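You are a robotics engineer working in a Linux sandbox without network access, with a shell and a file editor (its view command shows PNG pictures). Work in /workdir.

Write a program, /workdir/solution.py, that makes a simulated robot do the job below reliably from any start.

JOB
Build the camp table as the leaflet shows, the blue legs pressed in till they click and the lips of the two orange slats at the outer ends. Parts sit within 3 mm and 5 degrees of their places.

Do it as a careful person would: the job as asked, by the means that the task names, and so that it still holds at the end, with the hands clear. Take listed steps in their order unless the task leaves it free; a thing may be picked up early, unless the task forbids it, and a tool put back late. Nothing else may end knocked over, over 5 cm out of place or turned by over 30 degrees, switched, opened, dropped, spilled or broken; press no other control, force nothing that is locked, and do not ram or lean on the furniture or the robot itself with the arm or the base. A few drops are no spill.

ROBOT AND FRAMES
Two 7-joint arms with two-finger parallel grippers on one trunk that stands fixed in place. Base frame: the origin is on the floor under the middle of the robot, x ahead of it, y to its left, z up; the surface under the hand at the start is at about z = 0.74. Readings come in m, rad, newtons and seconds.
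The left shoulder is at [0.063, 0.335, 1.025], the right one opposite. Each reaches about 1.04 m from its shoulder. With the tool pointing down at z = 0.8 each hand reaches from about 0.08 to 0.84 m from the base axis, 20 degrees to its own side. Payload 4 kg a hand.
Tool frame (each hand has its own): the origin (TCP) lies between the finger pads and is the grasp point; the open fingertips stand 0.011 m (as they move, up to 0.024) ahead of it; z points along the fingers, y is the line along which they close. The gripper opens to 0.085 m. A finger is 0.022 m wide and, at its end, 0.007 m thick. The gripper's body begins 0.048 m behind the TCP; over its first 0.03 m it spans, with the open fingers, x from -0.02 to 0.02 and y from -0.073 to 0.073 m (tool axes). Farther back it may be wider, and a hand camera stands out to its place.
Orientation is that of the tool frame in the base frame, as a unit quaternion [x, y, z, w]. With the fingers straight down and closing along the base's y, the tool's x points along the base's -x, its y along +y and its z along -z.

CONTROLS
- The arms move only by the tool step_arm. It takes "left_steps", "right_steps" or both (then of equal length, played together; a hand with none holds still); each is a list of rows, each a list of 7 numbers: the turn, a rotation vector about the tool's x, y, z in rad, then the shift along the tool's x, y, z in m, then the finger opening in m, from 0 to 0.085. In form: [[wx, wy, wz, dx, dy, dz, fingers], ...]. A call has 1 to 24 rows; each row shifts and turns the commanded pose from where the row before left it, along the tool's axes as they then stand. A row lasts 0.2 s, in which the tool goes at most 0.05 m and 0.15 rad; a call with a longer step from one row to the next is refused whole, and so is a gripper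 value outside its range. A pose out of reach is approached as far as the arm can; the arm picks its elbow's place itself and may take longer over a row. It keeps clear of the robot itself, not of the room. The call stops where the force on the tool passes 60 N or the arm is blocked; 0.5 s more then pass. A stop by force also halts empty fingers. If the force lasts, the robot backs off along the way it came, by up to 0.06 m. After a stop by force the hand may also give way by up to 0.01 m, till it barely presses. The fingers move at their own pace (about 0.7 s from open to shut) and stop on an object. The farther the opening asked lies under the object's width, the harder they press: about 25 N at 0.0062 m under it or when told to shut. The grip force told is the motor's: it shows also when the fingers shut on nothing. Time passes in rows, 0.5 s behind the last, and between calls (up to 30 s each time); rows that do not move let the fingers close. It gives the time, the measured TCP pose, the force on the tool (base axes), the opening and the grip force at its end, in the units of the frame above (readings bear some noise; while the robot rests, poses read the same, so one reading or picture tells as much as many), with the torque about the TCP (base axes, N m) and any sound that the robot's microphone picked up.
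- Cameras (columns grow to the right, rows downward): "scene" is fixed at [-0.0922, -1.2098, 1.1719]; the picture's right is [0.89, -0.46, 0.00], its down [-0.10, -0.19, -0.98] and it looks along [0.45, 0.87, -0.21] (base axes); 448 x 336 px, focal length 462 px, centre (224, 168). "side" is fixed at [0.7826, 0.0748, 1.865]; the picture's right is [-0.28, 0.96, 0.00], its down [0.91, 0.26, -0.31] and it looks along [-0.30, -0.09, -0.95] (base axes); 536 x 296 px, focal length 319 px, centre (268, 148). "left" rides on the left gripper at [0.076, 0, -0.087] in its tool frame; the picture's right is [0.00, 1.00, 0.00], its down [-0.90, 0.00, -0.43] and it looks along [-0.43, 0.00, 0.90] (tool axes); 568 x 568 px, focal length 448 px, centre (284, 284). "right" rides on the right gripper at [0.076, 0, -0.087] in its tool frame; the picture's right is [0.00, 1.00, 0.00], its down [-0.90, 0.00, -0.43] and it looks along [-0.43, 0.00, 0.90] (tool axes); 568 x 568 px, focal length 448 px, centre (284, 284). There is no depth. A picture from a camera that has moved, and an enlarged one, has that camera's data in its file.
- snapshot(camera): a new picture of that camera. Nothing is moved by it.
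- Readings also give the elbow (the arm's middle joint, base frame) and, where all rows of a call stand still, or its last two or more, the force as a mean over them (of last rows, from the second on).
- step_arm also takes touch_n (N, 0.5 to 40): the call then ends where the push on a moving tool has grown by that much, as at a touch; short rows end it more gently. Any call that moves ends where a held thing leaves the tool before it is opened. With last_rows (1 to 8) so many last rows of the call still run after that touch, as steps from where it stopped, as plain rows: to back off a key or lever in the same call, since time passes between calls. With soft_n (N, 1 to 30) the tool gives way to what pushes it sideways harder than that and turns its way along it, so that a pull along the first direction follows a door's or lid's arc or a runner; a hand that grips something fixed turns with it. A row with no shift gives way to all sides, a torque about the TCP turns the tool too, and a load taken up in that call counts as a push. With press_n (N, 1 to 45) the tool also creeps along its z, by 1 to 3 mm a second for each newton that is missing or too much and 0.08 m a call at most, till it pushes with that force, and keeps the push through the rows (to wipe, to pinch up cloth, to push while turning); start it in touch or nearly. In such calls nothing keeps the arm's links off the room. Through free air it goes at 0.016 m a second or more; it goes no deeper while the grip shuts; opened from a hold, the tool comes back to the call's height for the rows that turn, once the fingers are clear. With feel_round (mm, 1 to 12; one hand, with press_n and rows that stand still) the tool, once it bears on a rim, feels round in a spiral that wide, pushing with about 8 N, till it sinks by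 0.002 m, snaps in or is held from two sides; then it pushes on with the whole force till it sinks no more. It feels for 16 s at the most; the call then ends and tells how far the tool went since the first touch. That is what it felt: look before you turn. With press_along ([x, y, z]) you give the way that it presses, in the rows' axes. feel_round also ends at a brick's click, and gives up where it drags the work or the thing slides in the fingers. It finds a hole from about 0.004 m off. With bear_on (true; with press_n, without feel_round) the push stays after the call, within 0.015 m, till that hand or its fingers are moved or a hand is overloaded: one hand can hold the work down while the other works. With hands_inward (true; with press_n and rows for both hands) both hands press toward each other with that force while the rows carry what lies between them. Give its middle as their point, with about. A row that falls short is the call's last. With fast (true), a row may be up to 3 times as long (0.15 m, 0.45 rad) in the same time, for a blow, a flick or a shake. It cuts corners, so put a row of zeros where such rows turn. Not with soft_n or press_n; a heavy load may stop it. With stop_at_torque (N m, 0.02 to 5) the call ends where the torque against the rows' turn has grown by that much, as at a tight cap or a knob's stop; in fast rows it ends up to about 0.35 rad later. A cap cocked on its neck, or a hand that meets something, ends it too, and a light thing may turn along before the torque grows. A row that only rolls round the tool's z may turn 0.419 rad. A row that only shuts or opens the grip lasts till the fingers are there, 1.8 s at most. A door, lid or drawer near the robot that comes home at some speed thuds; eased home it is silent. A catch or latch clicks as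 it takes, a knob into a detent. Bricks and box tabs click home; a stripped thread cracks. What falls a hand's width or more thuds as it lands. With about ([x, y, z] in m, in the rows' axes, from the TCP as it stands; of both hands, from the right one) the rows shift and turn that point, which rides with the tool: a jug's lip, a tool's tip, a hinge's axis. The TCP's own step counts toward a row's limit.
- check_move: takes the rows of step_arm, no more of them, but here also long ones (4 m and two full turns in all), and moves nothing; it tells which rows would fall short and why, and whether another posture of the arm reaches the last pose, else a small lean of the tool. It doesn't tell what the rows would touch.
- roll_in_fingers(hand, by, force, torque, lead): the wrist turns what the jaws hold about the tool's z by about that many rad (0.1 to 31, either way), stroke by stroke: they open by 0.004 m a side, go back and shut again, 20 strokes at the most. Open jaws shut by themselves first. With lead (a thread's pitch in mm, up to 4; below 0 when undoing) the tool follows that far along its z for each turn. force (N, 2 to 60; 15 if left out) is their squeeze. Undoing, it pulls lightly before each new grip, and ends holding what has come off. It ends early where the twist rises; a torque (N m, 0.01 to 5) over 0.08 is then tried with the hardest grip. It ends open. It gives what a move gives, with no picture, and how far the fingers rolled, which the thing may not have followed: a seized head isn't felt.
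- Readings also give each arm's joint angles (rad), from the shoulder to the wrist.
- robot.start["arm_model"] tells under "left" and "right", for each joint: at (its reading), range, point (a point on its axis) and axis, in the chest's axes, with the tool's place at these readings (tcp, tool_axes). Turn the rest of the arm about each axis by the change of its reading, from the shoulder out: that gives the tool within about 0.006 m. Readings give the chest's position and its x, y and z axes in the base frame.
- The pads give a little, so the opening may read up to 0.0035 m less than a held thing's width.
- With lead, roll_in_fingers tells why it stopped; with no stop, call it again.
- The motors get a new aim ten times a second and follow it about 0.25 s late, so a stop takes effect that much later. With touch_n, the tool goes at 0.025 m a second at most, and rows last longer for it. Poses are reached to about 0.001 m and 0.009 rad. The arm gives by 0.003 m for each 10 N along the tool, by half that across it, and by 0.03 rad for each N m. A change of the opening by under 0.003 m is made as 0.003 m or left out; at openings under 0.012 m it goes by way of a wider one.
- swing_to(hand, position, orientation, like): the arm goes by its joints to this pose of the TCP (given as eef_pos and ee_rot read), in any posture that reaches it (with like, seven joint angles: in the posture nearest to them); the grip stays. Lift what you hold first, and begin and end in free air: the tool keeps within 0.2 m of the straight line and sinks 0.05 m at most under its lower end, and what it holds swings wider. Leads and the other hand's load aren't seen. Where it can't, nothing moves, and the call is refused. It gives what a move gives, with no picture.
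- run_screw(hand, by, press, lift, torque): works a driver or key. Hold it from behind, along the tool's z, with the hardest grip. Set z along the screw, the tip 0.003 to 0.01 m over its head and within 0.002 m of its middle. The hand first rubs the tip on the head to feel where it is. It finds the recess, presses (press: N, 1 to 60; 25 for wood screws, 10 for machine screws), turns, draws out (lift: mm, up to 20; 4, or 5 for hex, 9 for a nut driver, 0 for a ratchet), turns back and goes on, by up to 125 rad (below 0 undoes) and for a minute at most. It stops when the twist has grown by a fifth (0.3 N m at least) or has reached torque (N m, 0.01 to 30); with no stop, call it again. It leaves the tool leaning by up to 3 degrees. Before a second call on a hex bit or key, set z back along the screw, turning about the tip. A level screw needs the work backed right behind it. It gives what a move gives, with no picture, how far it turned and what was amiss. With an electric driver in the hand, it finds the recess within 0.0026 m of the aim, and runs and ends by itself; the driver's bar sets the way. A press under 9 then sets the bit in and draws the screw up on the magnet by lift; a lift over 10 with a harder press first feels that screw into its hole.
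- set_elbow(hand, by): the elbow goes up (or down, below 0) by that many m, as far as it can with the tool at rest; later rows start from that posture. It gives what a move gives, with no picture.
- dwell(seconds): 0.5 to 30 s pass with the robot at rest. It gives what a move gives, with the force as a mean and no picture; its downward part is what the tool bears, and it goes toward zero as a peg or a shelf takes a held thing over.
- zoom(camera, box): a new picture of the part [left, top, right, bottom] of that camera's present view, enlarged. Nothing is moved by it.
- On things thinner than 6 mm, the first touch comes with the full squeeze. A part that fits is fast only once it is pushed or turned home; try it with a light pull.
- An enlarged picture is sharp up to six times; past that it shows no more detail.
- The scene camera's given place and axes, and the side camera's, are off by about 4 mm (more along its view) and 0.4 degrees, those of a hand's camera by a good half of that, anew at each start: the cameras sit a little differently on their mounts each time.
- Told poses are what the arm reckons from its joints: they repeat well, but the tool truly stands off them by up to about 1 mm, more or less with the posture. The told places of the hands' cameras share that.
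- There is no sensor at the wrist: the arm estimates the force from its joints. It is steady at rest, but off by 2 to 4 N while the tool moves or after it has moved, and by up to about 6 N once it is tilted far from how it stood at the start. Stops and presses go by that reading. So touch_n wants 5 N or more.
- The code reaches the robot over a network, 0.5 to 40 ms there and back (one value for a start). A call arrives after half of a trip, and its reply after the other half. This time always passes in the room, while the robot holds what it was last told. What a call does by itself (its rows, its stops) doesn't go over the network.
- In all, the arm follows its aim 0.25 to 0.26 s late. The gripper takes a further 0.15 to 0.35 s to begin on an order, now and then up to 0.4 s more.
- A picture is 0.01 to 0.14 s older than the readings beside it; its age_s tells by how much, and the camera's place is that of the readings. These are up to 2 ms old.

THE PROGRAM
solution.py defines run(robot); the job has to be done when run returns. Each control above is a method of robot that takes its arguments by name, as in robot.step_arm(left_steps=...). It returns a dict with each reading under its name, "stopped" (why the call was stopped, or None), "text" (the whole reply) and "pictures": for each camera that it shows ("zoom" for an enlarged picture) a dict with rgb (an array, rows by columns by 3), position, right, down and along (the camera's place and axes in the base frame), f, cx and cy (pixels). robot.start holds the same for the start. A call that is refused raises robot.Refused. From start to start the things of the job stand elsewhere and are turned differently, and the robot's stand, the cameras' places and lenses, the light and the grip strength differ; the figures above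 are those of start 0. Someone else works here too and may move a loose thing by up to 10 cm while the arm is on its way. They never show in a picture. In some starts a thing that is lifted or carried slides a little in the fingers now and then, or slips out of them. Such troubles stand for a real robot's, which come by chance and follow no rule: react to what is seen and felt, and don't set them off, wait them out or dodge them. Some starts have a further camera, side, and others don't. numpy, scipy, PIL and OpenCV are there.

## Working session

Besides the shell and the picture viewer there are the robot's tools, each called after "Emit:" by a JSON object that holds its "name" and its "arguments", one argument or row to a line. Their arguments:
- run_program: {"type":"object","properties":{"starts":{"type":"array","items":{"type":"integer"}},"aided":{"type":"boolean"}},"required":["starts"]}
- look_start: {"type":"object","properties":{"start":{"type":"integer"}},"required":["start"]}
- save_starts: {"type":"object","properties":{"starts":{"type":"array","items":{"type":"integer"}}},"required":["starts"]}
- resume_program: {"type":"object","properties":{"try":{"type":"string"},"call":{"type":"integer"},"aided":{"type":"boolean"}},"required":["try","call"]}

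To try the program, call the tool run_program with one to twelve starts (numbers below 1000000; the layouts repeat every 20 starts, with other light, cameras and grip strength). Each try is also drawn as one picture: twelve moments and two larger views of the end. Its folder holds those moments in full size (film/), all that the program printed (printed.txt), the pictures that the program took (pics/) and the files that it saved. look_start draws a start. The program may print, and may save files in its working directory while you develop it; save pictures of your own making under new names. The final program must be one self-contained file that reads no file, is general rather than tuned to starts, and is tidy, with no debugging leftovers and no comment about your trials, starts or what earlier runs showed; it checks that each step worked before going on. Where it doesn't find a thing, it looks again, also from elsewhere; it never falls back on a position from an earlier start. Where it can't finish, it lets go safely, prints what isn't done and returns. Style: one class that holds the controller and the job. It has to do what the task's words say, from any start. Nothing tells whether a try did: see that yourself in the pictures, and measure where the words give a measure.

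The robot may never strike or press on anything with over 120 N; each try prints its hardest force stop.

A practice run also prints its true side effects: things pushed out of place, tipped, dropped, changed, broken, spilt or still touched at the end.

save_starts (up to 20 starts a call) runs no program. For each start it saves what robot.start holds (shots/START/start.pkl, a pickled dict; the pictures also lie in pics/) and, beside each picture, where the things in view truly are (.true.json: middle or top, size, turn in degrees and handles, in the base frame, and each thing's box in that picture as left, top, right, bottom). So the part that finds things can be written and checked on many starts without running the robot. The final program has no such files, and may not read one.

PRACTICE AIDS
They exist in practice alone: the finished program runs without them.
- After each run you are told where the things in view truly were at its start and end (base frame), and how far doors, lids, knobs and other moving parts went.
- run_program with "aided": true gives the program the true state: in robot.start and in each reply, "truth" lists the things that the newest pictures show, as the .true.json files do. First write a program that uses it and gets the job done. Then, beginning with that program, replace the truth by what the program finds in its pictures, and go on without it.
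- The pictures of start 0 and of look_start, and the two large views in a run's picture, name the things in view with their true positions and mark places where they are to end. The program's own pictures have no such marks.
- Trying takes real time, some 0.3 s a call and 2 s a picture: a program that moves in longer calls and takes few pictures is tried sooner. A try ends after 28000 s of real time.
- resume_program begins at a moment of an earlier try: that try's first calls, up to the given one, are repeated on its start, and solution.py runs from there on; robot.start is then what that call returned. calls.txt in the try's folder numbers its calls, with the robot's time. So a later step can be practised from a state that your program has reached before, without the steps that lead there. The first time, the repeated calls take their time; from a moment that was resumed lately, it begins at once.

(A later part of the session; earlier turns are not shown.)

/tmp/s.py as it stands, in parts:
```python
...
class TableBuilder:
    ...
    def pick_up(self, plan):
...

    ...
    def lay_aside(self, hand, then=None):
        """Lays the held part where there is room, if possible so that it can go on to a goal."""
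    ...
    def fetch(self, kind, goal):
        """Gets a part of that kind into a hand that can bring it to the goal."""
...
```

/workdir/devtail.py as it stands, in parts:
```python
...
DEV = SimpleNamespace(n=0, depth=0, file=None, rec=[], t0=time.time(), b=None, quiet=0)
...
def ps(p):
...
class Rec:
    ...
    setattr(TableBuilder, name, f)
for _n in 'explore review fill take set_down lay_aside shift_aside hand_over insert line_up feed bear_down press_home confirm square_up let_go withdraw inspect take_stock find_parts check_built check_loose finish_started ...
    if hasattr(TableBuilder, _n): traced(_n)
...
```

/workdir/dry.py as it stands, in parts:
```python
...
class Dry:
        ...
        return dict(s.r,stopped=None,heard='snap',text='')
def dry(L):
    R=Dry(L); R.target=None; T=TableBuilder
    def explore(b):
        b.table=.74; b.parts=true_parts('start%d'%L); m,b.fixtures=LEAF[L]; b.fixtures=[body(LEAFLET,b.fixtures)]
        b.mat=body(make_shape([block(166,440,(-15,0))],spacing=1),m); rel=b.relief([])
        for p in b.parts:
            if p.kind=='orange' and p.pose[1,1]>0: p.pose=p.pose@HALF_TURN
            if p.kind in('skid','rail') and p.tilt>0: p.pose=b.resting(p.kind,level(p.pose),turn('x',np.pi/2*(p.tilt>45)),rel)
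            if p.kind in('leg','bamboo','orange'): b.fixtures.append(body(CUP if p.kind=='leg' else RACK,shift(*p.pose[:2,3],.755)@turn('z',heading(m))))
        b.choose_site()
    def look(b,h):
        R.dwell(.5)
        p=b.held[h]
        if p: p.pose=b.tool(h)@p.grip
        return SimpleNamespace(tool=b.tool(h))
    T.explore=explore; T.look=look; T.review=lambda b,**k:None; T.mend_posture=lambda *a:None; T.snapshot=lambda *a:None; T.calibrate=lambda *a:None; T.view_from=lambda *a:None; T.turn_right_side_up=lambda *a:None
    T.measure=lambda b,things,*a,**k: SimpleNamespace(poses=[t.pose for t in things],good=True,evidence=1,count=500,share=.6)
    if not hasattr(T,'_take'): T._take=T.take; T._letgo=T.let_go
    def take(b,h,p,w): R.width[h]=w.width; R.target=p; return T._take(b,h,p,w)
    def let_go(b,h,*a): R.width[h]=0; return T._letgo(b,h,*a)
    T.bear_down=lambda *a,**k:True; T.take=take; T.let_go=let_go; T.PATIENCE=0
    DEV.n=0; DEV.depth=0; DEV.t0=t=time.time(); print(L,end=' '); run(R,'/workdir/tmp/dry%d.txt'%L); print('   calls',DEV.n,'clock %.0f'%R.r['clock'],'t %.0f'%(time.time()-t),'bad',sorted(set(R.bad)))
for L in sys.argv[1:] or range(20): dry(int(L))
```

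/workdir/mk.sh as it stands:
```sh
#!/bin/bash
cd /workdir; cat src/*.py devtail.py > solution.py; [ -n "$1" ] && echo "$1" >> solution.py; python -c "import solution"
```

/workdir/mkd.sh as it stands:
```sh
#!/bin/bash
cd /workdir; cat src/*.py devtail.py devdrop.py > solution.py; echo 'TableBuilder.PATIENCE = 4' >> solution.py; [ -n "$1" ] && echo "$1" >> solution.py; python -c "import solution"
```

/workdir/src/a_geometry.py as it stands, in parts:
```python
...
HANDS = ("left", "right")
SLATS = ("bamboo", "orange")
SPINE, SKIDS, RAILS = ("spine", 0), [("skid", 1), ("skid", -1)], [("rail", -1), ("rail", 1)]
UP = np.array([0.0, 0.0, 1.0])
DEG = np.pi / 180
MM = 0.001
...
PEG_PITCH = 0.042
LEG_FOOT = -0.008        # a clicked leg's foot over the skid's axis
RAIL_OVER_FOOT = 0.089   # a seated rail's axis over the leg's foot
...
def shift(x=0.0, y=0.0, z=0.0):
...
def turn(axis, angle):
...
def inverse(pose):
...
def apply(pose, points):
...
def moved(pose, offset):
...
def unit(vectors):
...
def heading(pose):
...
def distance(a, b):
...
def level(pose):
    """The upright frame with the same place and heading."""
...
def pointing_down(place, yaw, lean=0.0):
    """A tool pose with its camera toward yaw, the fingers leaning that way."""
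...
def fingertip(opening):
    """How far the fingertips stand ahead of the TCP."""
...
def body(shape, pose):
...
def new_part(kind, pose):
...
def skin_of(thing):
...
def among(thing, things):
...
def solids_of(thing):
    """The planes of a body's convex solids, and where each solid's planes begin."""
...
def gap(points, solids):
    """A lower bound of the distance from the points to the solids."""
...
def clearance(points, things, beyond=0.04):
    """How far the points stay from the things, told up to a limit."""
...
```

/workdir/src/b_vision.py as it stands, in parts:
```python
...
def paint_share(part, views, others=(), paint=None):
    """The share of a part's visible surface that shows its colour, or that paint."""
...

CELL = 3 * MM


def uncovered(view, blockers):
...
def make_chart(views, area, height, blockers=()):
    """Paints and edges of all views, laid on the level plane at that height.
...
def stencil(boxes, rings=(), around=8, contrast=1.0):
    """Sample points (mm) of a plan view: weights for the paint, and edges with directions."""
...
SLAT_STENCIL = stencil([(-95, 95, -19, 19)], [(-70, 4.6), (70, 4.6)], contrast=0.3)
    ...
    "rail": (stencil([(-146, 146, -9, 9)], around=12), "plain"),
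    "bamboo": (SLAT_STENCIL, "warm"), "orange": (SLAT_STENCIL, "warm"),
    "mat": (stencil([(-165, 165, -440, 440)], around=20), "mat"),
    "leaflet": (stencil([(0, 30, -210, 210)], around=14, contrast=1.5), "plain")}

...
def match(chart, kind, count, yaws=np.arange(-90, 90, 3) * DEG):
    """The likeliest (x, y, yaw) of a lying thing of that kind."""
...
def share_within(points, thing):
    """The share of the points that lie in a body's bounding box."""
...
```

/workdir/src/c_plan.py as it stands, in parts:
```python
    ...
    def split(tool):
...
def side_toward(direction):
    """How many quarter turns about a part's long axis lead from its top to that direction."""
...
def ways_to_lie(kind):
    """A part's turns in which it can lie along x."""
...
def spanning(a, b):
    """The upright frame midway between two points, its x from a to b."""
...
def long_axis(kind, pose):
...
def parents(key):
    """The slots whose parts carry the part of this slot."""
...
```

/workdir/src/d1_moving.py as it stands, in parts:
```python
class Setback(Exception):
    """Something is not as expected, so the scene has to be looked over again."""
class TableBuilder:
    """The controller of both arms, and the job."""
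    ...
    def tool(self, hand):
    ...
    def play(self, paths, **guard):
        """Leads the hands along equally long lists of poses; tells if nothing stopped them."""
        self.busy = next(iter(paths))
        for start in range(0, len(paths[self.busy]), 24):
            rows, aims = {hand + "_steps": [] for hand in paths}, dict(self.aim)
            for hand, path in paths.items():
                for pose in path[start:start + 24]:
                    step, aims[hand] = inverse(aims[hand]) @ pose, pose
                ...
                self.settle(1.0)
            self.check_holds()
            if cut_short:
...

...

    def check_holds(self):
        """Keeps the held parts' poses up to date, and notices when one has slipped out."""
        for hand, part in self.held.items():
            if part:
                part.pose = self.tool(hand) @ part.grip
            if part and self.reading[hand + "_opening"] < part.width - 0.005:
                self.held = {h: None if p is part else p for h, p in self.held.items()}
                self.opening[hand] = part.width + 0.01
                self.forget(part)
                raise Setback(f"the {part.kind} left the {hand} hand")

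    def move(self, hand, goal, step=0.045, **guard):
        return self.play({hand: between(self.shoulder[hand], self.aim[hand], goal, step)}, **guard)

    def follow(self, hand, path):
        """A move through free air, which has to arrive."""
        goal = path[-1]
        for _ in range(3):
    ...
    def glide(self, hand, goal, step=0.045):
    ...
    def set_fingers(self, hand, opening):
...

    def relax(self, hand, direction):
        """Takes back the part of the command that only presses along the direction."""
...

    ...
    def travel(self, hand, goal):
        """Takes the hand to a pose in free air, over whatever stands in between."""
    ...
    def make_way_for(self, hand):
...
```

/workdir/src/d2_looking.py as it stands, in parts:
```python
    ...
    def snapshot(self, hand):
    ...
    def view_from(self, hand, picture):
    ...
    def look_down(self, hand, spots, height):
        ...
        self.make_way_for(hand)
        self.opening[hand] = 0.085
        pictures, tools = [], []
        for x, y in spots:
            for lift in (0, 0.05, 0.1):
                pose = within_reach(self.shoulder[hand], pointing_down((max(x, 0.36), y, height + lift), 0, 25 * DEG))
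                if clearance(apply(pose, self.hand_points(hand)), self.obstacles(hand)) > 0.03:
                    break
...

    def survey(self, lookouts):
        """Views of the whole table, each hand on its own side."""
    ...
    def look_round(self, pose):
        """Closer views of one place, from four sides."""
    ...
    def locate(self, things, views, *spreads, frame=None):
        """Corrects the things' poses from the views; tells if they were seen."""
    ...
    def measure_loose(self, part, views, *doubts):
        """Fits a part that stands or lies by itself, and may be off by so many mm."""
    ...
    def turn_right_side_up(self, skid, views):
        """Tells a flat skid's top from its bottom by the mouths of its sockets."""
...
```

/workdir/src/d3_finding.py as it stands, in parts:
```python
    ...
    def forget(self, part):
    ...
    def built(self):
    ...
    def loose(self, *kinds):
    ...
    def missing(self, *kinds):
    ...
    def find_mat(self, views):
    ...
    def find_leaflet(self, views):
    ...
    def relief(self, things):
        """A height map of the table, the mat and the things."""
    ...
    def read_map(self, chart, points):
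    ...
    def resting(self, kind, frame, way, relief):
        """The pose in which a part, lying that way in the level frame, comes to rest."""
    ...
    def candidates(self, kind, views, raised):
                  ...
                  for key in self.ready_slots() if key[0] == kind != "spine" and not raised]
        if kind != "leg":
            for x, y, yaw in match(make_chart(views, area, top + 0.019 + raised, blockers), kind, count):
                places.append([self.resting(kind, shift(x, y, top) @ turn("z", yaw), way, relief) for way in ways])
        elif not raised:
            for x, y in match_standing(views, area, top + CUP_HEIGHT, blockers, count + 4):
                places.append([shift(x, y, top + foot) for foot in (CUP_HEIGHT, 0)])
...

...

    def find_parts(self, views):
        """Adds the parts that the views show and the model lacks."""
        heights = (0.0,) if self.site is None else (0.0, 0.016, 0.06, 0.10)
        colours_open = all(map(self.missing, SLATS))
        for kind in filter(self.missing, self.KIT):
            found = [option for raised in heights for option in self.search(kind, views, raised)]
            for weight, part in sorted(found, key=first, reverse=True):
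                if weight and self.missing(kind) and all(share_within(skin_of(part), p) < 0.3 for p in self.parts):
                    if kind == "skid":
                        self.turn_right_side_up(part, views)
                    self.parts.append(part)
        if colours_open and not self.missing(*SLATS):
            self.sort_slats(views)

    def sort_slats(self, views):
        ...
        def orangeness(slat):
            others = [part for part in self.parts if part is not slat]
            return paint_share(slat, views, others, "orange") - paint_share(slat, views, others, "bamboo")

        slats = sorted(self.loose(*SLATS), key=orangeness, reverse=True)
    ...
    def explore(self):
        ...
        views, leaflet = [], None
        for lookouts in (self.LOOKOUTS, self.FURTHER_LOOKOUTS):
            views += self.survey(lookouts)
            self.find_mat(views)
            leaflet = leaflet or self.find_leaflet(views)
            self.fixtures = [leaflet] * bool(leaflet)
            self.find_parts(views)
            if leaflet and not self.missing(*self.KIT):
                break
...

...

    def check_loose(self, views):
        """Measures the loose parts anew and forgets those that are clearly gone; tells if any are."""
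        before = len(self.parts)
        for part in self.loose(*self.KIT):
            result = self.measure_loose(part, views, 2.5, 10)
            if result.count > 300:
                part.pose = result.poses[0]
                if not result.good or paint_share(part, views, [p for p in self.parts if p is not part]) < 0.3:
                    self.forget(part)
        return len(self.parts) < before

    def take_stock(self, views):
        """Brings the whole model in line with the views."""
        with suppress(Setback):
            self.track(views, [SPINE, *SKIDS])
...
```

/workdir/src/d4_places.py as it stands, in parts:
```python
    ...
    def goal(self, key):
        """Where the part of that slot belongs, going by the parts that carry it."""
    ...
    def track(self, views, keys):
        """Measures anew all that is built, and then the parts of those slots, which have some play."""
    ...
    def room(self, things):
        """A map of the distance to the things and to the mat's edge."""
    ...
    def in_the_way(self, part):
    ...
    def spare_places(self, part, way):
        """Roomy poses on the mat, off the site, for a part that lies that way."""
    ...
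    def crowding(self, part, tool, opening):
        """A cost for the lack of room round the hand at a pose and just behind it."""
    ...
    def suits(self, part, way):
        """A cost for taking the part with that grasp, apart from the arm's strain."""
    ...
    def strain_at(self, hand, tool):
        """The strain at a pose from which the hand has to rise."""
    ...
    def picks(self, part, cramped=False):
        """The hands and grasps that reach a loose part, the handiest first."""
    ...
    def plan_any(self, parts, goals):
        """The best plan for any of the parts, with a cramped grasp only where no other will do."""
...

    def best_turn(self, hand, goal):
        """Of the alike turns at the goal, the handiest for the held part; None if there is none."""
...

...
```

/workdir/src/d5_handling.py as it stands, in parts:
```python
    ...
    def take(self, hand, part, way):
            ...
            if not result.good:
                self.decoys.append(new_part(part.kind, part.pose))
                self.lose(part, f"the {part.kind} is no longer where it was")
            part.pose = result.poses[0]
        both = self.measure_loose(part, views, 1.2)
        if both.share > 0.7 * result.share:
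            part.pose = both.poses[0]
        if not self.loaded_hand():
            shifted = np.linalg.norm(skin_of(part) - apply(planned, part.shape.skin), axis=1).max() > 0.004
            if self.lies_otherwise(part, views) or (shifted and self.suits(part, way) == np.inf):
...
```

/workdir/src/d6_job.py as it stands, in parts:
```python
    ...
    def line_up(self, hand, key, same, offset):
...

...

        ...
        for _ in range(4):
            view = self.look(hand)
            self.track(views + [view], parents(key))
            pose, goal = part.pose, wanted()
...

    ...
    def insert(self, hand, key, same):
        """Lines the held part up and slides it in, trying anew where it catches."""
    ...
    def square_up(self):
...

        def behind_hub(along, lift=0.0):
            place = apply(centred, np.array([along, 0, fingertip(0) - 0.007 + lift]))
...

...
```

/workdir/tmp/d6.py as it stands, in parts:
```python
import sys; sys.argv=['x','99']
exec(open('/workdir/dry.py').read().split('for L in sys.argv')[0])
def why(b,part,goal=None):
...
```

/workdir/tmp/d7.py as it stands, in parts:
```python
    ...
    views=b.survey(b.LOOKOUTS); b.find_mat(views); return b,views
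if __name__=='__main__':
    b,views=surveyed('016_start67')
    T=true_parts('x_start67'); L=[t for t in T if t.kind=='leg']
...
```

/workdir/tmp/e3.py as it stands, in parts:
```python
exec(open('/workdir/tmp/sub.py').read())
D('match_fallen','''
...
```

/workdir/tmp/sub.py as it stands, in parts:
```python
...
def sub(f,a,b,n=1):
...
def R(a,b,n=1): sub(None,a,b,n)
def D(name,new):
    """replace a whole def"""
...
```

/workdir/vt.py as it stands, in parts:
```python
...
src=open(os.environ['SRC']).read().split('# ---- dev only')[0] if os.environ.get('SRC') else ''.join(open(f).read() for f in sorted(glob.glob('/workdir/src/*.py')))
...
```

View /workdir/tmp/a.png

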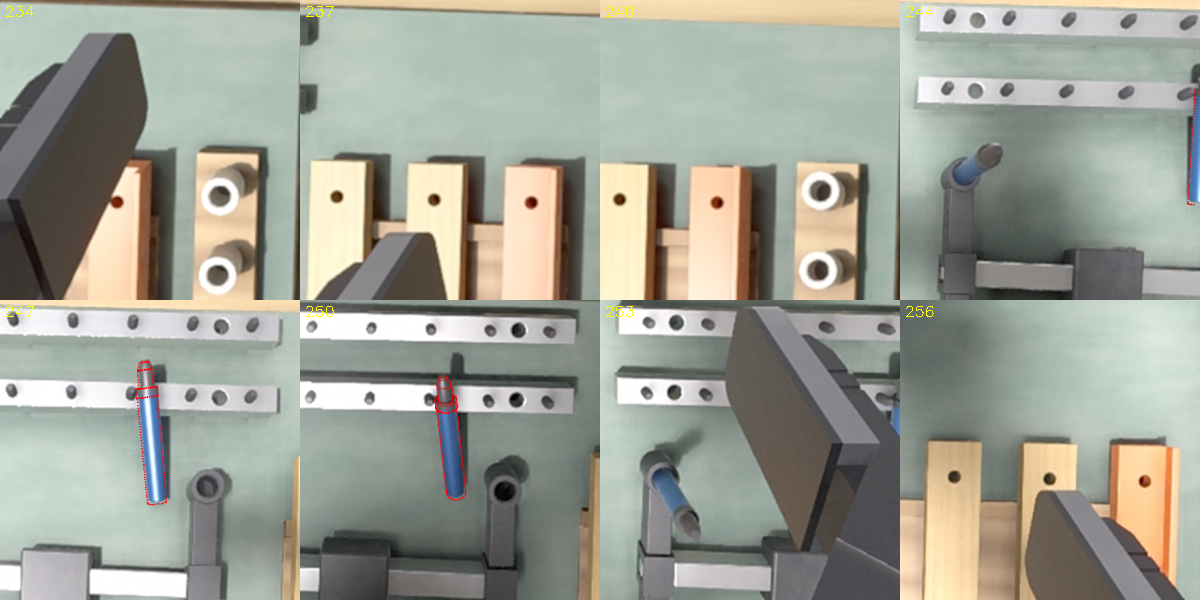

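```bash
cd /workdir; for d in runs/01[6-9]_start* runs/020_start* runs/023_start*; do grep -B3 -E 'SETBACK the \w+ left the' $d/log.txt | grep -E ' > |SETB' | sed -E 's/ +/ /g; s/\[[^]]*\|[^]]*\]//; s/q7 \S+//' | cut -c1-100 | sed "s/^/$(basename $d | cut -c1-12)/"; done | tail -48; echo; cat runs/02[03]_start*/log.txt | grep -B1 'take = True' | grep -o 'w [0-9.]*' | awk '{printf "%d\n",$2+.5}' | sort -n | uniq -c | tr '\n' ';'
```

```text
016_start61 366 > r 13  F [-1.9 -3.2 -0.5] w 0.0  stopped in row 13 (right hand): the held thing left the tool;
016_start61 366 SETBACK the bamboo left the right hand
016_start62 259 > l 8  F [ 0.2 -0.5 0.7] w 85.3  
016_start62 260 > pic left
016_start62 261 > r 6  F [-1.2 0.2 -1.1] w 0.0  stopped in row 6 (right hand): the held thing left the tool; th
016_start62 261 SETBACK the leg left the right hand
016_start67 49 > l 3  F [-0.8 1. -2.5] w 43.9  
016_start67 50 > l 8  F [-1.1 0.2 -0.3] w 33.3  stopped in row 8 (left hand): the held thing left the tool; the
016_start67 50 SETBACK the spine left the left hand
018_start69 70 > r 19  F [-0.5 -1.6 0.3] w 0.0  in row 1 (right hand): the held thing left the tool; the comma 
018_start69 71 SETBACK the skid left the right hand
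018_start69 447 > r 10  F [-0.3 -0.8 -0.6] w 0.0  in row 10 (right hand): the held thing left the tool; the com
018_start69 448 SETBACK the leg left the right hand
019_start80 45 > l 3  F [ 0.9 -0.5 -1.8] w 44.1  
019_start80 46 > l 8  F [1.2 1. 0.3] w 33.1  in row 8 (left hand): the held thing left the tool; the comman 
019_start80 47 SETBACK the spine left the left hand
019_start86 70 > l 1  F [1.1 1.2 1.7] w 17.9  
019_start86 71 > l 3  F [0.4 1.5 1.3] w 0.0  in row 3 (left hand): the held thing left the tool; the comman 
019_start86 72 SETBACK the skid left the left hand
023_start122 443 > l 10  F [0.2 1.5 1.3] w 0.0  in row 5 (left hand): the held thing left the tool; the comman 
023_start122 444 SETBACK the bamboo left the left hand
023_start134 44 > l 1  F [-0.3 -0.4 0.6] w 44.1  
023_start134 45 > l 3  F [ 1.1 -0.5 1.4] w 32.4  in row 3 (left hand): the held thing left the tool; the comman 
023_start134 46 SETBACK the spine left the left hand
023_start134 92 > l 1  F [1.2 0.2 3.4] w 18.0  
023_start134 93 > l 3  F [ 0.8 -0.1 0.2] w 0.0  in row 3 (left hand): the held thing left the tool; the comman 
023_start134 94 SETBACK the skid left the left hand

     52 14;     54 18;      1 20;     93 38;     15 44;
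```

```bash
cd /workdir; cat > tmp/e4.py <<'E'
exec(open('/workdir/tmp/sub.py').read())
D('check_holds','''
    def check_holds(self):
        """Keeps the held parts' poses up to date, and notices when one has slipped."""
        for hand, part in self.held.items():
            if not part:
                continue
            part.pose, opening = self.tool(hand) @ part.grip, self.reading[hand + "_opening"]
            if part.kind == "leg" and PIN_WIDTH - 0.002 < opening < part.width - 0.0025:
                pinched = apply(inverse(part.grip), 0.018 * UP)[2]
                part.width, part.grip = PIN_WIDTH, part.grip @ shift(z=pinched - PIN_AT)
                raise Setback("the leg has slid down to its pin")
            if opening < part.width - 0.005:
                self.held = {h: None if p is part else p for h, p in self.held.items()}
                self.opening[hand] = part.width + 0.01
                self.forget(part)
                raise Setback(f"the {part.kind} left the {hand} hand")
''')
R('''LEG_FOOT = -0.008 ''','''PIN_AT = 0.086           # a leg's pin over its foot
PIN_WIDTH = 0.010
LEG_FOOT = -0.008 ''')
R('''    def relax(self, hand, direction):''','''    def poke(self, hand, tool, drop):
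        """Shuts the fingers that far over a pose and feels down to it; tells if they got there."""
        self.opening[hand] = 0.0
        self.travel(hand, moved(tool, drop * UP))
        self.set_fingers(hand, 0.0)
        self.move(hand, tool, drop / 3, touch_n=8)
        return distance(self.tool(hand), tool) < 0.004

    def relax(self, hand, direction):''')
R('''        self.opening[hand] = 0.0
        self.travel(hand, moved(tool, 0.015 * UP))
        self.set_fingers(hand, 0.0)
        self.move(hand, tool, 0.005, touch_n=8)
''','''        self.poke(hand, tool, 0.015)
''')
R('''        def behind_hub(along, lift=0.0):''','''        def behind_hub(along, lift=0.0):''')
R('''            self.opening[hand] = 0.0
            self.travel(hand, behind_hub(starts[hand], 0.03))
            self.set_fingers(hand, 0.0)
            self.move(hand, behind_hub(starts[hand]), 0.01, touch_n=10)
            if distance(self.tool(hand), behind_hub(starts[hand])) > 0.004:
''','''            if not self.poke(hand, behind_hub(starts[hand]), 0.03):
''')
D('look','''
    def look(self, hand, resting=False):
        """A view from the hand; it also tells anew how the hand holds its part, which may rest on the mat."""
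        view = self.view_from(hand, self.snapshot(hand))
        part = self.held[hand]
        if not part:
            self.aim[hand] = moved(self.aim[hand], (self.tool(hand) - self.aim[hand])[:3, 3])
            return view
        part.pose = view.tool @ part.grip
        frame = view.tool @ shift(z=0 if part.kind == "leg" else 0.016)
        spreads = [(2, 0.4, 1.5, 0.5, 2, 0.5), (8, 0.6, 5, 1, 10, 1)]
        if part.kind == "leg":
            spreads.append((4, 0.4, 18, 0.5, 3, 0.5))
        elif resting:
            frame, spreads = level(part.pose), [(2, 0.4, 0.6, 0.5, 0.4, 0.5), (6, 0.6, 1, 1, 0.6, 1)]
        if not self.locate([part], [view], *spreads, frame=frame):
            raise Setback(f"the {part.kind} is not seen in the {hand} hand")
        part.grip = inverse(view.tool) @ part.pose
        view.cover.append(body(part.shape, part.pose))
        return view
''')
R('''            view = self.look(hand)
            self.track(views + [view], parents(key))''','''            view = self.look(hand, resting=sliding)
            self.track(views + [view], parents(key))''')
# --- search
R('''    "bamboo": (SLAT_STENCIL, "warm"), "orange": (SLAT_STENCIL, "warm"),
''','''    "bamboo": (SLAT_STENCIL, "warm"), "orange": (SLAT_STENCIL, "warm"),
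    "slat on edge": (stencil([(-95, 95, -6, 6)], around=20, contrast=0.3), "warm"),
''')
R('''        if kind != "leg":
            for x, y, yaw in match(make_chart(views, area, top + 0.019 + raised, blockers), kind, count):
                places.append([self.resting(kind, shift(x, y, top) @ turn("z", yaw), way, relief) for way in ways])
        elif not raised:
''','''        outlines = [(kind, 0.019 + raised, ways)] * (kind != "leg")
        if kind in SLATS and self.site is not None and not raised:
            outlines.append(("slat on edge", 0.042, [way for way in ways if abs(way[2, 2]) < 0.7]))
        for name, height, turns in outlines:
            for x, y, yaw in match(make_chart(views, area, top + height, blockers), name, count):
                places.append([self.resting(kind, shift(x, y, top) @ turn("z", yaw), way, relief) for way in turns])
        if kind == "leg" and not raised:
''')
R('''    def find_parts(self, views):
        """Adds the parts that the views show and the model lacks."""
        heights = (0.0,) if self.site is None else (0.0, 0.016, 0.06, 0.10)
        colours_open = all(map(self.missing, SLATS))
''','''    def find_parts(self, views, least=CLEARLY_SEEN):
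        """Adds the parts that the views show with at least that weight and the model lacks."""
        heights = (0.0,) if self.site is None else (0.0, 0.016, 0.06, 0.10)
        slats_missing = self.missing(*SLATS)
''')
R('''                if weight and self.missing(kind) and all(share_within(skin_of(part), p) < 0.3 for p in self.parts):
                    if kind == "skid":
                        self.turn_right_side_up(part, views)
                    self.parts.append(part)
        if colours_open and not self.missing(*SLATS):
''','''                apart = all(share_within(skin_of(part), other) < 0.3 for other in self.parts)
                if weight > least and apart and self.missing(kind):
                    if kind == "skid":
                        self.turn_right_side_up(part, views)
                    self.parts.append(part)
        if slats_missing and not self.missing(*SLATS):
''')
R('''            return paint_share(slat, views, others, "orange") - paint_share(slat, views, others, "bamboo")
''','''            return (paint_share(slat, views, others, "orange") - paint_share(slat, views, others, "bamboo")
                    + 0.02 * (slat.kind == "orange"))
''')
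R('''CELL = 3 * MM
''','''CELL = 3 * MM
CLEARLY_SEEN, FAINTLY_SEEN = 70, 20     # weights of evidence for a part
''')
R('''        for lookouts in (self.LOOKOUTS, self.FURTHER_LOOKOUTS):
            views += self.survey(lookouts)
            self.find_mat(views)
            leaflet = leaflet or self.find_leaflet(views)
            self.fixtures = [leaflet] * bool(leaflet)
            self.find_parts(views)
''','''        for lookouts, least in ((self.LOOKOUTS, CLEARLY_SEEN), (self.FURTHER_LOOKOUTS, FAINTLY_SEEN)):
            views += self.survey(lookouts)
            self.find_mat(views)
            leaflet = leaflet or self.find_leaflet(views)
            self.fixtures = [leaflet] * bool(leaflet)
            self.find_parts(views, least)
''')
D('check_loose','''
    def check_loose(self, views):
        """Measures the loose parts anew and forgets those that are clearly gone; tells if much has changed."""
        changed = False
        for part in self.loose(*self.KIT):
            result = self.measure_loose(part, views, 2.5, 10)
            if result.count > 300:
                changed |= distance(part.pose, result.poses[0]) > 0.005
                part.pose = result.poses[0]
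                if not result.good or paint_share(part, views, [p for p in self.parts if p is not part]) < 0.3:
                    self.forget(part)
                    changed = True
        return changed
''')
D('review','''
    def follow_up(self, views):
        """Closer views of the places where the views hint at a missing part."""
        known = list(self.parts)
        self.find_parts(views, FAINTLY_SEEN)
        hints = self.parts[len(known):]
        closer = [view for hint in hints[:2] for view in self.look_round(hint.pose)]
        self.parts = known
        return closer

    def review(self, thorough):
        """Looks round the place of the trouble, and farther afield while a part is missing."""
        spot = self.aim[self.busy]
        views = self.look_round(spot)
        if self.built() and np.hypot(*(self.slots[SPINE].pose - spot)[:2, 3]) > 0.12:
            views += self.look_round(self.slots[SPINE].pose)
        if not thorough:
            self.take_stock(views)
        for lookouts in (self.LOOKOUTS, self.FURTHER_LOOKOUTS):
            if thorough or self.missing(*self.KIT):
                views += self.survey(lookouts)
                views += self.follow_up(views)
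                self.take_stock(views)
                thorough = False
        if self.missing(*self.KIT):
            self.decoys = []
            self.find_parts(views, FAINTLY_SEEN)
''')
R('''        both = self.measure_loose(part, views, 1.2)
        if both.share > 0.7 * result.share:
''','''        both = self.measure_loose(part, views, 1.2)
        if result.share < 0.4 and not both.good:
            self.lose(part, f"the {part.kind} is not clearly seen", decoy=True)
        if both.share > 0.7 * result.share:
''')
R('''                self.decoys.append(new_part(part.kind, part.pose))
                self.lose(part, f"the {part.kind} is no longer where it was")
''','''                self.lose(part, f"the {part.kind} is no longer where it was", decoy=True)
''')
D('lose','''
    def lose(self, part, why, decoy=False):
        """Gives up on a part's supposed place, so that it is searched for; not there again, if a decoy."""
        if not among(part, self.held.values()):
            self.forget(part)
            self.decoys += [part] * decoy
        raise Setback(why)
''')
# --- shove
R('''    def best_turn(self, hand, goal):''','''    def frees(self, part, stroke):
        """Tells if the part can slide by that stroke, and can then be taken."""
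        pose, skin, on_mat = part.pose, skin_of(part), self.room([]) > 0.01
        things = [thing for thing in [self.mat, *self.parts, *self.fixtures] if thing is not part]
        swept = np.vstack([skin + share * stroke for share in (0.3, 0.65, 1)])
        stays = self.read_map(on_mat, skin.mean(axis=0) + stroke) or (
            not self.read_map(on_mat, skin.mean(axis=0)) and np.linalg.norm(stroke) < 0.03)
        if not stays or min(clearance(swept, [thing]) for thing in things) < -0.003:
            return False
        part.pose = moved(pose, stroke)
        free = any(self.suits(part, way) < 3 for _, _, way in self.picks(part))
        part.pose = pose
        return free

    def plan_shove(self, part):
        """The shortest push with shut fingers that frees a hemmed-in part; None if there is none."""
        skin, axis = skin_of(part), long_axis(part.kind, part.pose)
        middle = (skin.min(axis=0) + skin.max(axis=0)) / 2
        for length, quarters in itertools.product((0.02, 0.045, 0.075), range(4)):
            frame = spanning(middle - axis, middle + axis) @ turn("z", quarters * np.pi / 2)
            local, stroke = apply(inverse(frame), skin), length * frame[:3, 0]
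            local = local[np.abs(local[:, 1]) < 0.011]
            rear = local[local[:, 0] < local[:, 0].min() + 0.007]
            options = []
            for hand, depth, yaw, lean in itertools.product(HANDS, (0.009, 0.006), range(4), (0, -15, 15, 30)):
                tip = apply(frame, np.array([rear[:, 0].min() - 0.017, 0, rear[:, 2].max() - depth]))
                start = pointing_down(tip, heading(frame) + yaw * np.pi / 2, lean * DEG) @ shift(z=-fingertip(0))
                end = moved(start, stroke + 0.005 * frame[:3, 0])
                cost = abs(lean) / 15 - 300 * depth + max(self.strain_at(hand, tool) for tool in (start, end))
                options.append((cost, SimpleNamespace(hand=hand, start=start, end=end)))
            for cost, plan in sorted(options, key=first) if self.frees(part, stroke) else ():
                poses = [(None, plan.start), (part, moved(plan.start, stroke / 2)), (part, plan.end)]
                if cost < np.inf and all(self.crowding(pushed, tool, 0) < 3.5 for pushed, tool in poses):
                    return plan
        return None

    def best_turn(self, hand, goal):''')
D('shift_aside','''
    def shove(self, part):
        """Pushes a hemmed-in part to where the fingers fit round it."""
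        plan = self.plan_shove(part)
        if not plan:
            self.lose(part, f"the {part.kind} can't be taken where it lies")
        hand = plan.hand
        self.make_way_for(hand)
        if self.poke(hand, plan.start, 0.03):
            self.move(hand, plan.end, 0.005, touch_n=15)
            pushed = (self.tool(hand) - plan.start)[:3, 3] * (1, 1, 0)
            part.pose = moved(part.pose, pushed - 0.005 * unit(pushed))
            self.move(hand, moved(self.aim[hand], -0.005 * unit(pushed)))
        self.glide(hand, moved(self.aim[hand], 0.03 * UP))
        self.take_stock(self.look_round(part.pose))

    def shift_aside(self, part, then=None):
        """Moves a loose part to a spare place, or at least to where it can be taken."""
        way = ways_to_lie("leg")[0] if part.kind == "leg" else turn("x", side_toward(part.pose[2]) * np.pi / 2)
        plan = self.plan_any([part], self.spare_places(part, way))
        if not plan:
            return self.shove(part)
        self.pick_up(plan)
        if self.held[plan.hand]:
            self.lay_aside(plan.hand, then)
''')
E
python tmp/e4.py; sed -i 's/finish_started regrasp/finish_started regrasp shove follow_up/' devtail.py; ./mk.sh && echo ok
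```

```text
ok
```

```bash
cd /workdir; cat > tmp/e5.py <<'E'
exec(open('/workdir/tmp/sub.py').read())
R('''        for part in filter(self.in_the_way, self.loose(*self.KIT)):
            if part.kind != kind:
                self.shift_aside(part)
''','''        for _ in range(8):
            for part in [p for p in self.loose(*self.KIT) if p.kind != kind and self.in_the_way(p)][:1]:
                self.shift_aside(part)
''')
E
python tmp/e5.py; ./mk.sh
python - <<'E'
s=open('/workdir/dry.py').read()
s=s.replace("def dry(L):\n    R=Dry(L);","def rig(L):\n    R=Dry(L);").replace("T.PATIENCE=0\n","T.PATIENCE=0; T.take_stock=lambda *a:None\n    return R\ndef dry(L):\n    R=rig(L)\n").replace("def look(b,h):","def look(b,h,resting=False):").replace("for L in sys.argv[1:] or range(20): dry(int(L))","if __name__=='__main__':\n  for L in sys.argv[1:] or range(20): dry(int(L))")
open('/workdir/dry.py','w').write(s)
E
cat > tmp/drops.py <<'E'
"""drops.py kind seed0 seed1: planning for randomly dropped parts"""
import sys; sys.path.insert(0,'/workdir')
from dry import *
def case(kind,seed):
    rng=np.random.default_rng(seed); L=int(rng.integers(20)); R=rig(L); DEV.n=0; DEV.depth=0; DEV.file=open('/workdir/tmp/drop_%s.txt'%kind,'w')
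    b=DEV.b=TableBuilder(Rec(R)); b.reading=dict(R.r); b.aim={h:b.tool(h) for h in HANDS}; b.explore()
    keys=[k for k in b.slots if k[0]==kind]; key=keys[rng.integers(len(keys))]
    for k in b.slots:
        p=min(b.loose(k[0]),key=lambda p:distance(p.pose,b.goal(k)))
        if k==key: break
        p.pose=b.goal(k); b.slots[k]=p
    for q in b.loose(*b.KIT):
        if q is not p and b.in_the_way(q): b.forget(q)
    b.forget(p); goal=b.goal(key); src=p.pose; top=b.mat.pose[2,3]
    low=[t for t in b.parts if skin_of(t)[:,2].max()<top+.04]+b.fixtures[1:]; rel=b.relief(low)
    for _ in range(200):
        u=rng.random()**1.5; xy=src[:2,3]*(1-u)+goal[:2,3]*u+rng.normal(size=2)*.02
        yaw=rng.uniform(-3.2,3.2) if kind=='leg' else heading(src)+rng.normal()*(.05 if rng.random()<.5 else .4)
        W=ways_to_lie(kind); way=W[rng.integers(len(W))] if rng.random()<.5 or kind=='leg' else W[0]
        p.pose=b.resting(kind,shift(*xy,top)@turn('z',yaw),way,rel)
        if clearance(skin_of(p),[t for t in b.parts+b.fixtures[:1] if not among(t,low)])>0.001 and p.pose[2,3]<top+.05: break
    for q in b.loose(kind): q.kind='x'
    b.KIT=dict(b.KIT,x=0); b.parts.append(p); start=ps(p.pose); t=time.time()
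    try: b.fetch(kind,moved(goal,.008*UP*(kind in SLATS))); out='ok'
    except Setback as e: out='FAIL '+str(e)
    DEV.file.close(); T=open(DEV.file.name).read()
    print(kind,seed,'L%d'%L,key[1],start,'site',(b.site[:2,3]*1000).round(),out,'takes %d shoves %d'%(T.count('take = True'),T.count(' shove ')),'t%.0f'%(time.time()-t),sorted(set(R.bad))[:6] or '',flush=True)
    return b,p
if __name__=='__main__':
    for kind in sys.argv[1].split(','):
        for s in range(int(sys.argv[2]),int(sys.argv[3])): case(kind,s)
E
cd tmp; (timeout 550 python -W ignore drops.py leg,rail 0 30 > d1.txt 2>&1 &) ; timeout 550 python -W ignore drops.py bamboo,orange 0 30 > d2.txt 2>&1; sleep 5; cat d1.txt d2.txt | awk '{n[$1]++} END{for(k in n) print k,n[k]}'; cat d1.txt d2.txt | grep -E 'FAIL|Error|shoves [1-9]|\]$|File' | cut -c1-200
```

```text
orange 25
leg 30
rail 1
bamboo 30
leg 0 L17 (-1, 1) [542.2 -274.9 799.5|180.0 71.0 114.9] site [450.  50.] ok takes 1 shoves 0 t5 [2]
leg 3 L16 (1, 1) [536.3 -274.5 769.4|0.0 65.0 31.2] site [507.  96.] ok takes 1 shoves 0 t1 [2]
leg 4 L14 (-1, -1) [386.7 -205.7 781.8|140.6 90.0 0.0] site [372.  50.] ok takes 1 shoves 0 t8 [2, 3]
leg 5 L13 (-1, -1) [399.6 -87.5 781.8|-16.4 90.0 0.0] site [492. 101.] ok takes 1 shoves 0 t7 [3]
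leg 10 L15 (-1, -1) [367.3 -353.7 762.2|-4.7 90.0 0.0] site [450.  17.] FAIL the leg can't be taken where it lies takes 0 shoves 1 t26 
leg 24 L7 (1, -1) [327.8 -224.3 793.6|180.0 65.0 23.5] site [411.  33.] ok takes 2 shoves 0 t56 [2, 3, 4]
bamboo 2 L16 1 [517.2 270.8 801.5|122.0 9.0 41.2] site [507.  96.] ok takes 2 shoves 0 t18 [8]
bamboo 5 L13 -2 [494.2 155.9 781.8|0.0 0.0 3.3] site [492. 101.] FAIL the bamboo can't be taken where it lies takes 0 shoves 1 t10 
bamboo 8 L14 1 [344.7 88.6 781.4|-8.0 -10.0 -6.6] site [372.  50.] FAIL the bamboo can't be taken where it lies takes 0 shoves 1 t7 
bamboo 13 L17 -2 [472.9 67.1 784.6|0.0 0.0 30.2] site [450.  50.] FAIL the bamboo can't be taken where it lies takes 0 shoves 1 t9 
bamboo 21 L6 -1 [556.0 64.3 782.9|8.0 5.0 15.6] site [537. 108.] FAIL the bamboo can't be taken where it lies takes 0 shoves 1 t8 
bamboo 28 L13 -2 [491.7 86.2 784.6|0.0 0.0 0.8] site [492. 101.] FAIL the bamboo can't be taken where it lies takes 0 shoves 1 t9 
orange 2 L16 3 [517.2 227.6 794.1|-58.0 7.0 41.2] site [507.  96.] FAIL the orange can't be taken where it lies takes 0 shoves 1 t10 
orange 7 L18 -3 [570.5 -210.1 781.4|122.0 2.0 -10.4] site [585. -36.] ok takes 3 shoves 0 t51 [9]
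orange 11 L2 3 [474.2 180.7 770.4|158.0 0.0 173.2] site [450.  23.] ok takes 3 shoves 1 t29 [-6, 20, 32, 43]
orange 12 L12 3 [470.7 100.5 768.7|-8.0 -2.0 -177.4] site [450. -45.] ok takes 1 shoves 1 t16 [-8, -6, -5, -4, -3]
orange 17 L14 -3 [357.5 -289.3 772.7|166.0 0.0 -5.4] site [372.  50.] ok takes 3 shoves 0 t28 [19, 30]
orange 18 L17 3 [470.6 179.0 783.2|0.0 -8.0 -133.8] site [450.  50.] FAIL the orange can't be taken where it lies takes 0 shoves 1 t9 
orange 20 L17 3 [490.3 226.8 770.0|180.0 0.0 1.2] site [450.  50.] ok takes 3 shoves 0 t16 [10, 20, 31]
```

```bash
cd /workdir/tmp; tail -3 d1.txt | cut -c1-200; grep -o ' t[0-9]*' d1.txt | tr -d 't\n'; echo; timeout 500 python -W ignore -m cProfile -o p.prof drops.py rail 1 3; python - <<'E'
import pstats; pstats.Stats('p.prof').sort_stats('cumtime').print_stats('solution',14)
E
```

```text
leg 28 L13 (-1, -1) [460.8 -55.8 762.2|0.0 65.0 -164.9] site [492. 101.] ok takes 1 shoves 0 t1 
leg 29 L18 (1, 1) [639.3 -232.8 762.1|0.0 71.0 -136.0] site [585. -36.] ok takes 1 shoves 0 t3 
rail 0 L17 1 [651.5 5.6 764.0|0.0 0.0 75.7] site [450.  50.] ok takes 1 shoves 0 t1 
  5  6  48  1  8  7  64  2  6  4    26  57  4  69  3  3  46  1  4  5  1  3  54  5  56  10  6  2  1  3  1
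rail 1 L9 1 [527.4 53.5 764.0|90.0 0.0 -91.3] site [366.  60.] ok takes 2 shoves 0 t89 
rail 2 L16 -1 [618.7 38.8 787.3|-90.0 -1.0 -48.8] site [507.  96.] ok takes 2 shoves 0 t68 
Sun Dec 27 22:09:11 2026    p.prof

         16026291 function calls (16010384 primitive calls) in 157.743 seconds

   Ordered by: cumulative time
   List reduced from 2427 to 1 due to restriction <'solution'>

   ncalls  tottime  percall  cumtime  percall filename:lineno(function)
```

```bash
cd /workdir/tmp; python - <<'E' | cut -c1-150 | sed -n 6,34p
import pstats; pstats.Stats('p.prof').strip_dirs().sort_stats('cumtime').print_stats(26)
E
```

```text
   List reduced from 2347 to 26 due to restriction <26>

   ncalls  tottime  percall  cumtime  percall filename:lineno(function)
    408/1    0.004    0.000  157.744  157.744 {built-in method builtins.exec}
        1    0.000    0.000  157.744  157.744 drops.py:1(<module>)
        2    0.001    0.001  157.087   78.543 drops.py:4(case)
        2    0.000    0.000  156.465   78.233 sol:1951(fetch)
        2    0.000    0.000  151.191   75.595 sol:1935(reach_for)
    33266   42.324    0.001  151.035    0.005 sol:314(clearance)
     6176    0.191    0.000  148.265    0.024 sol:1654(suits)
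        2    0.000    0.000  147.685   73.842 sol:1691(plan_any)
        8    0.000    0.000  147.685   18.461 sol:1694(<genexpr>)
        4    0.059    0.015  147.685   36.921 sol:1675(plan)
     9939    0.533    0.000  135.295    0.014 sol:1646(crowding)
  1290283   62.125    0.000   62.125    0.000 {method 'reduce' of 'numpy.ufunc' objects}
   306387    0.145    0.000   60.140    0.000 {method 'all' of 'numpy.ndarray' objects}
   307515    0.076    0.000   59.996    0.000 _methods.py:66(_all)
   330018   35.975    0.000   35.975    0.000 sol:74(apply)
    25400    3.865    0.000    8.031    0.000 sol:307(gap)
     10/4    0.000    0.000    5.858    1.465 <string>:45(f)
       10    0.000    0.000    5.834    0.583 sol:1172(travel)
        2    0.000    0.000    5.159    2.580 sol:1925(regrasp)
        2    0.000    0.000    5.112    2.556 sol:1915(hand_over)
       10    0.001    0.000    4.926    0.493 sol:1152(route)
56010/55577    0.016    0.000    4.830    0.000 {built-in method builtins.min}
      610    0.001    0.000    4.665    0.008 sol:1165(<genexpr>)
    25400    4.081    0.000    4.081    0.000 {method 'reduceat' of 'numpy.ufunc' objects}
   336149    0.225    0.000    3.437    0.000 sol:70(inverse)
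   336149    1.470    0.000    3.179    0.000 _linalg.py:557(inv)
```

```bash
cd /workdir; cat > tmp/e6.py <<'E'
exec(open('/workdir/tmp/sub.py').read())
D('clearance','''
def clearance(points, things, beyond=0.04):
    """How far the points stay from the things, told up to a limit."""
    least = beyond
    for thing in things:
        near, corners = points, apply(thing.pose, thing.shape.corners)
        for axis in (2, 1, 0):
            along, span = near[:, axis], corners[:, axis]
            near = near[(along > span.min() - least) & (along < span.max() + least)]
        if len(near):
            least = min(least, gap(near, solids_of(thing)))
        if least <= 0:
            break
    return least
''')
R('''            cost += self.suits(part, way)
            places = [(self.strain_at(hand, end @ way.tool), end) for end in ends if cost < best.cost]
            for more, end in sorted(places, key=first):
''','''            places = sorted(((self.strain_at(hand, end @ way.tool), end) for end in ends), key=first)
            if places and cost + places[0][0] < best.cost:
                cost += self.suits(part, way)
            for more, end in places:
''')
E
python tmp/e6.py; ./mk.sh; cd tmp; (timeout 560 python -W ignore drops.py rail,skid 0 24 > d1.txt 2>&1 &) ; timeout 560 python -W ignore drops.py leg 0 70 > d2.txt 2>&1; sleep 5; cat d1.txt d2.txt | awk '{n[$1]++} END{for(k in n) print k,n[k]}'; cat d1.txt d2.txt | grep -E 'FAIL|Error|shoves [1-9]|File' | cut -c1-200;  grep -oh ' t[0-9]\+' d1.txt d2.txt | tr -d 't\n'
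```

```text
skid 24
leg 70
rail 24
leg 10 L15 (-1, -1) [367.3 -353.7 762.2|-4.7 90.0 0.0] site [450.  17.] FAIL the leg can't be taken where it lies takes 0 shoves 1 t16 
 0 2 2 2 0 0 0 0 46 0 0 0 1 3 0 0 0 4 0 1 4 2 0 0 0 0 1 0 0 0 0 1 1 0 0 1 0 0 0 0 0 1 0 0 1 2 0 0 1 0 3 0 0 0 4 0 1 0 16 4 0 4 0 0 4 0 0 0 0 0 6 0 4 1 0 0 0 0 0 0 0 0 3 0 1 0 0 0 0 0 0 0 0 0 0 3 0 0 0 0 0 0 0 6 3 2 0 0 0 3 0 0 0 0 0 0 3 0
```

```bash
cd /workdir; cp -r src old/src_023; ./mkd.sh
```

```text
(no output)
```

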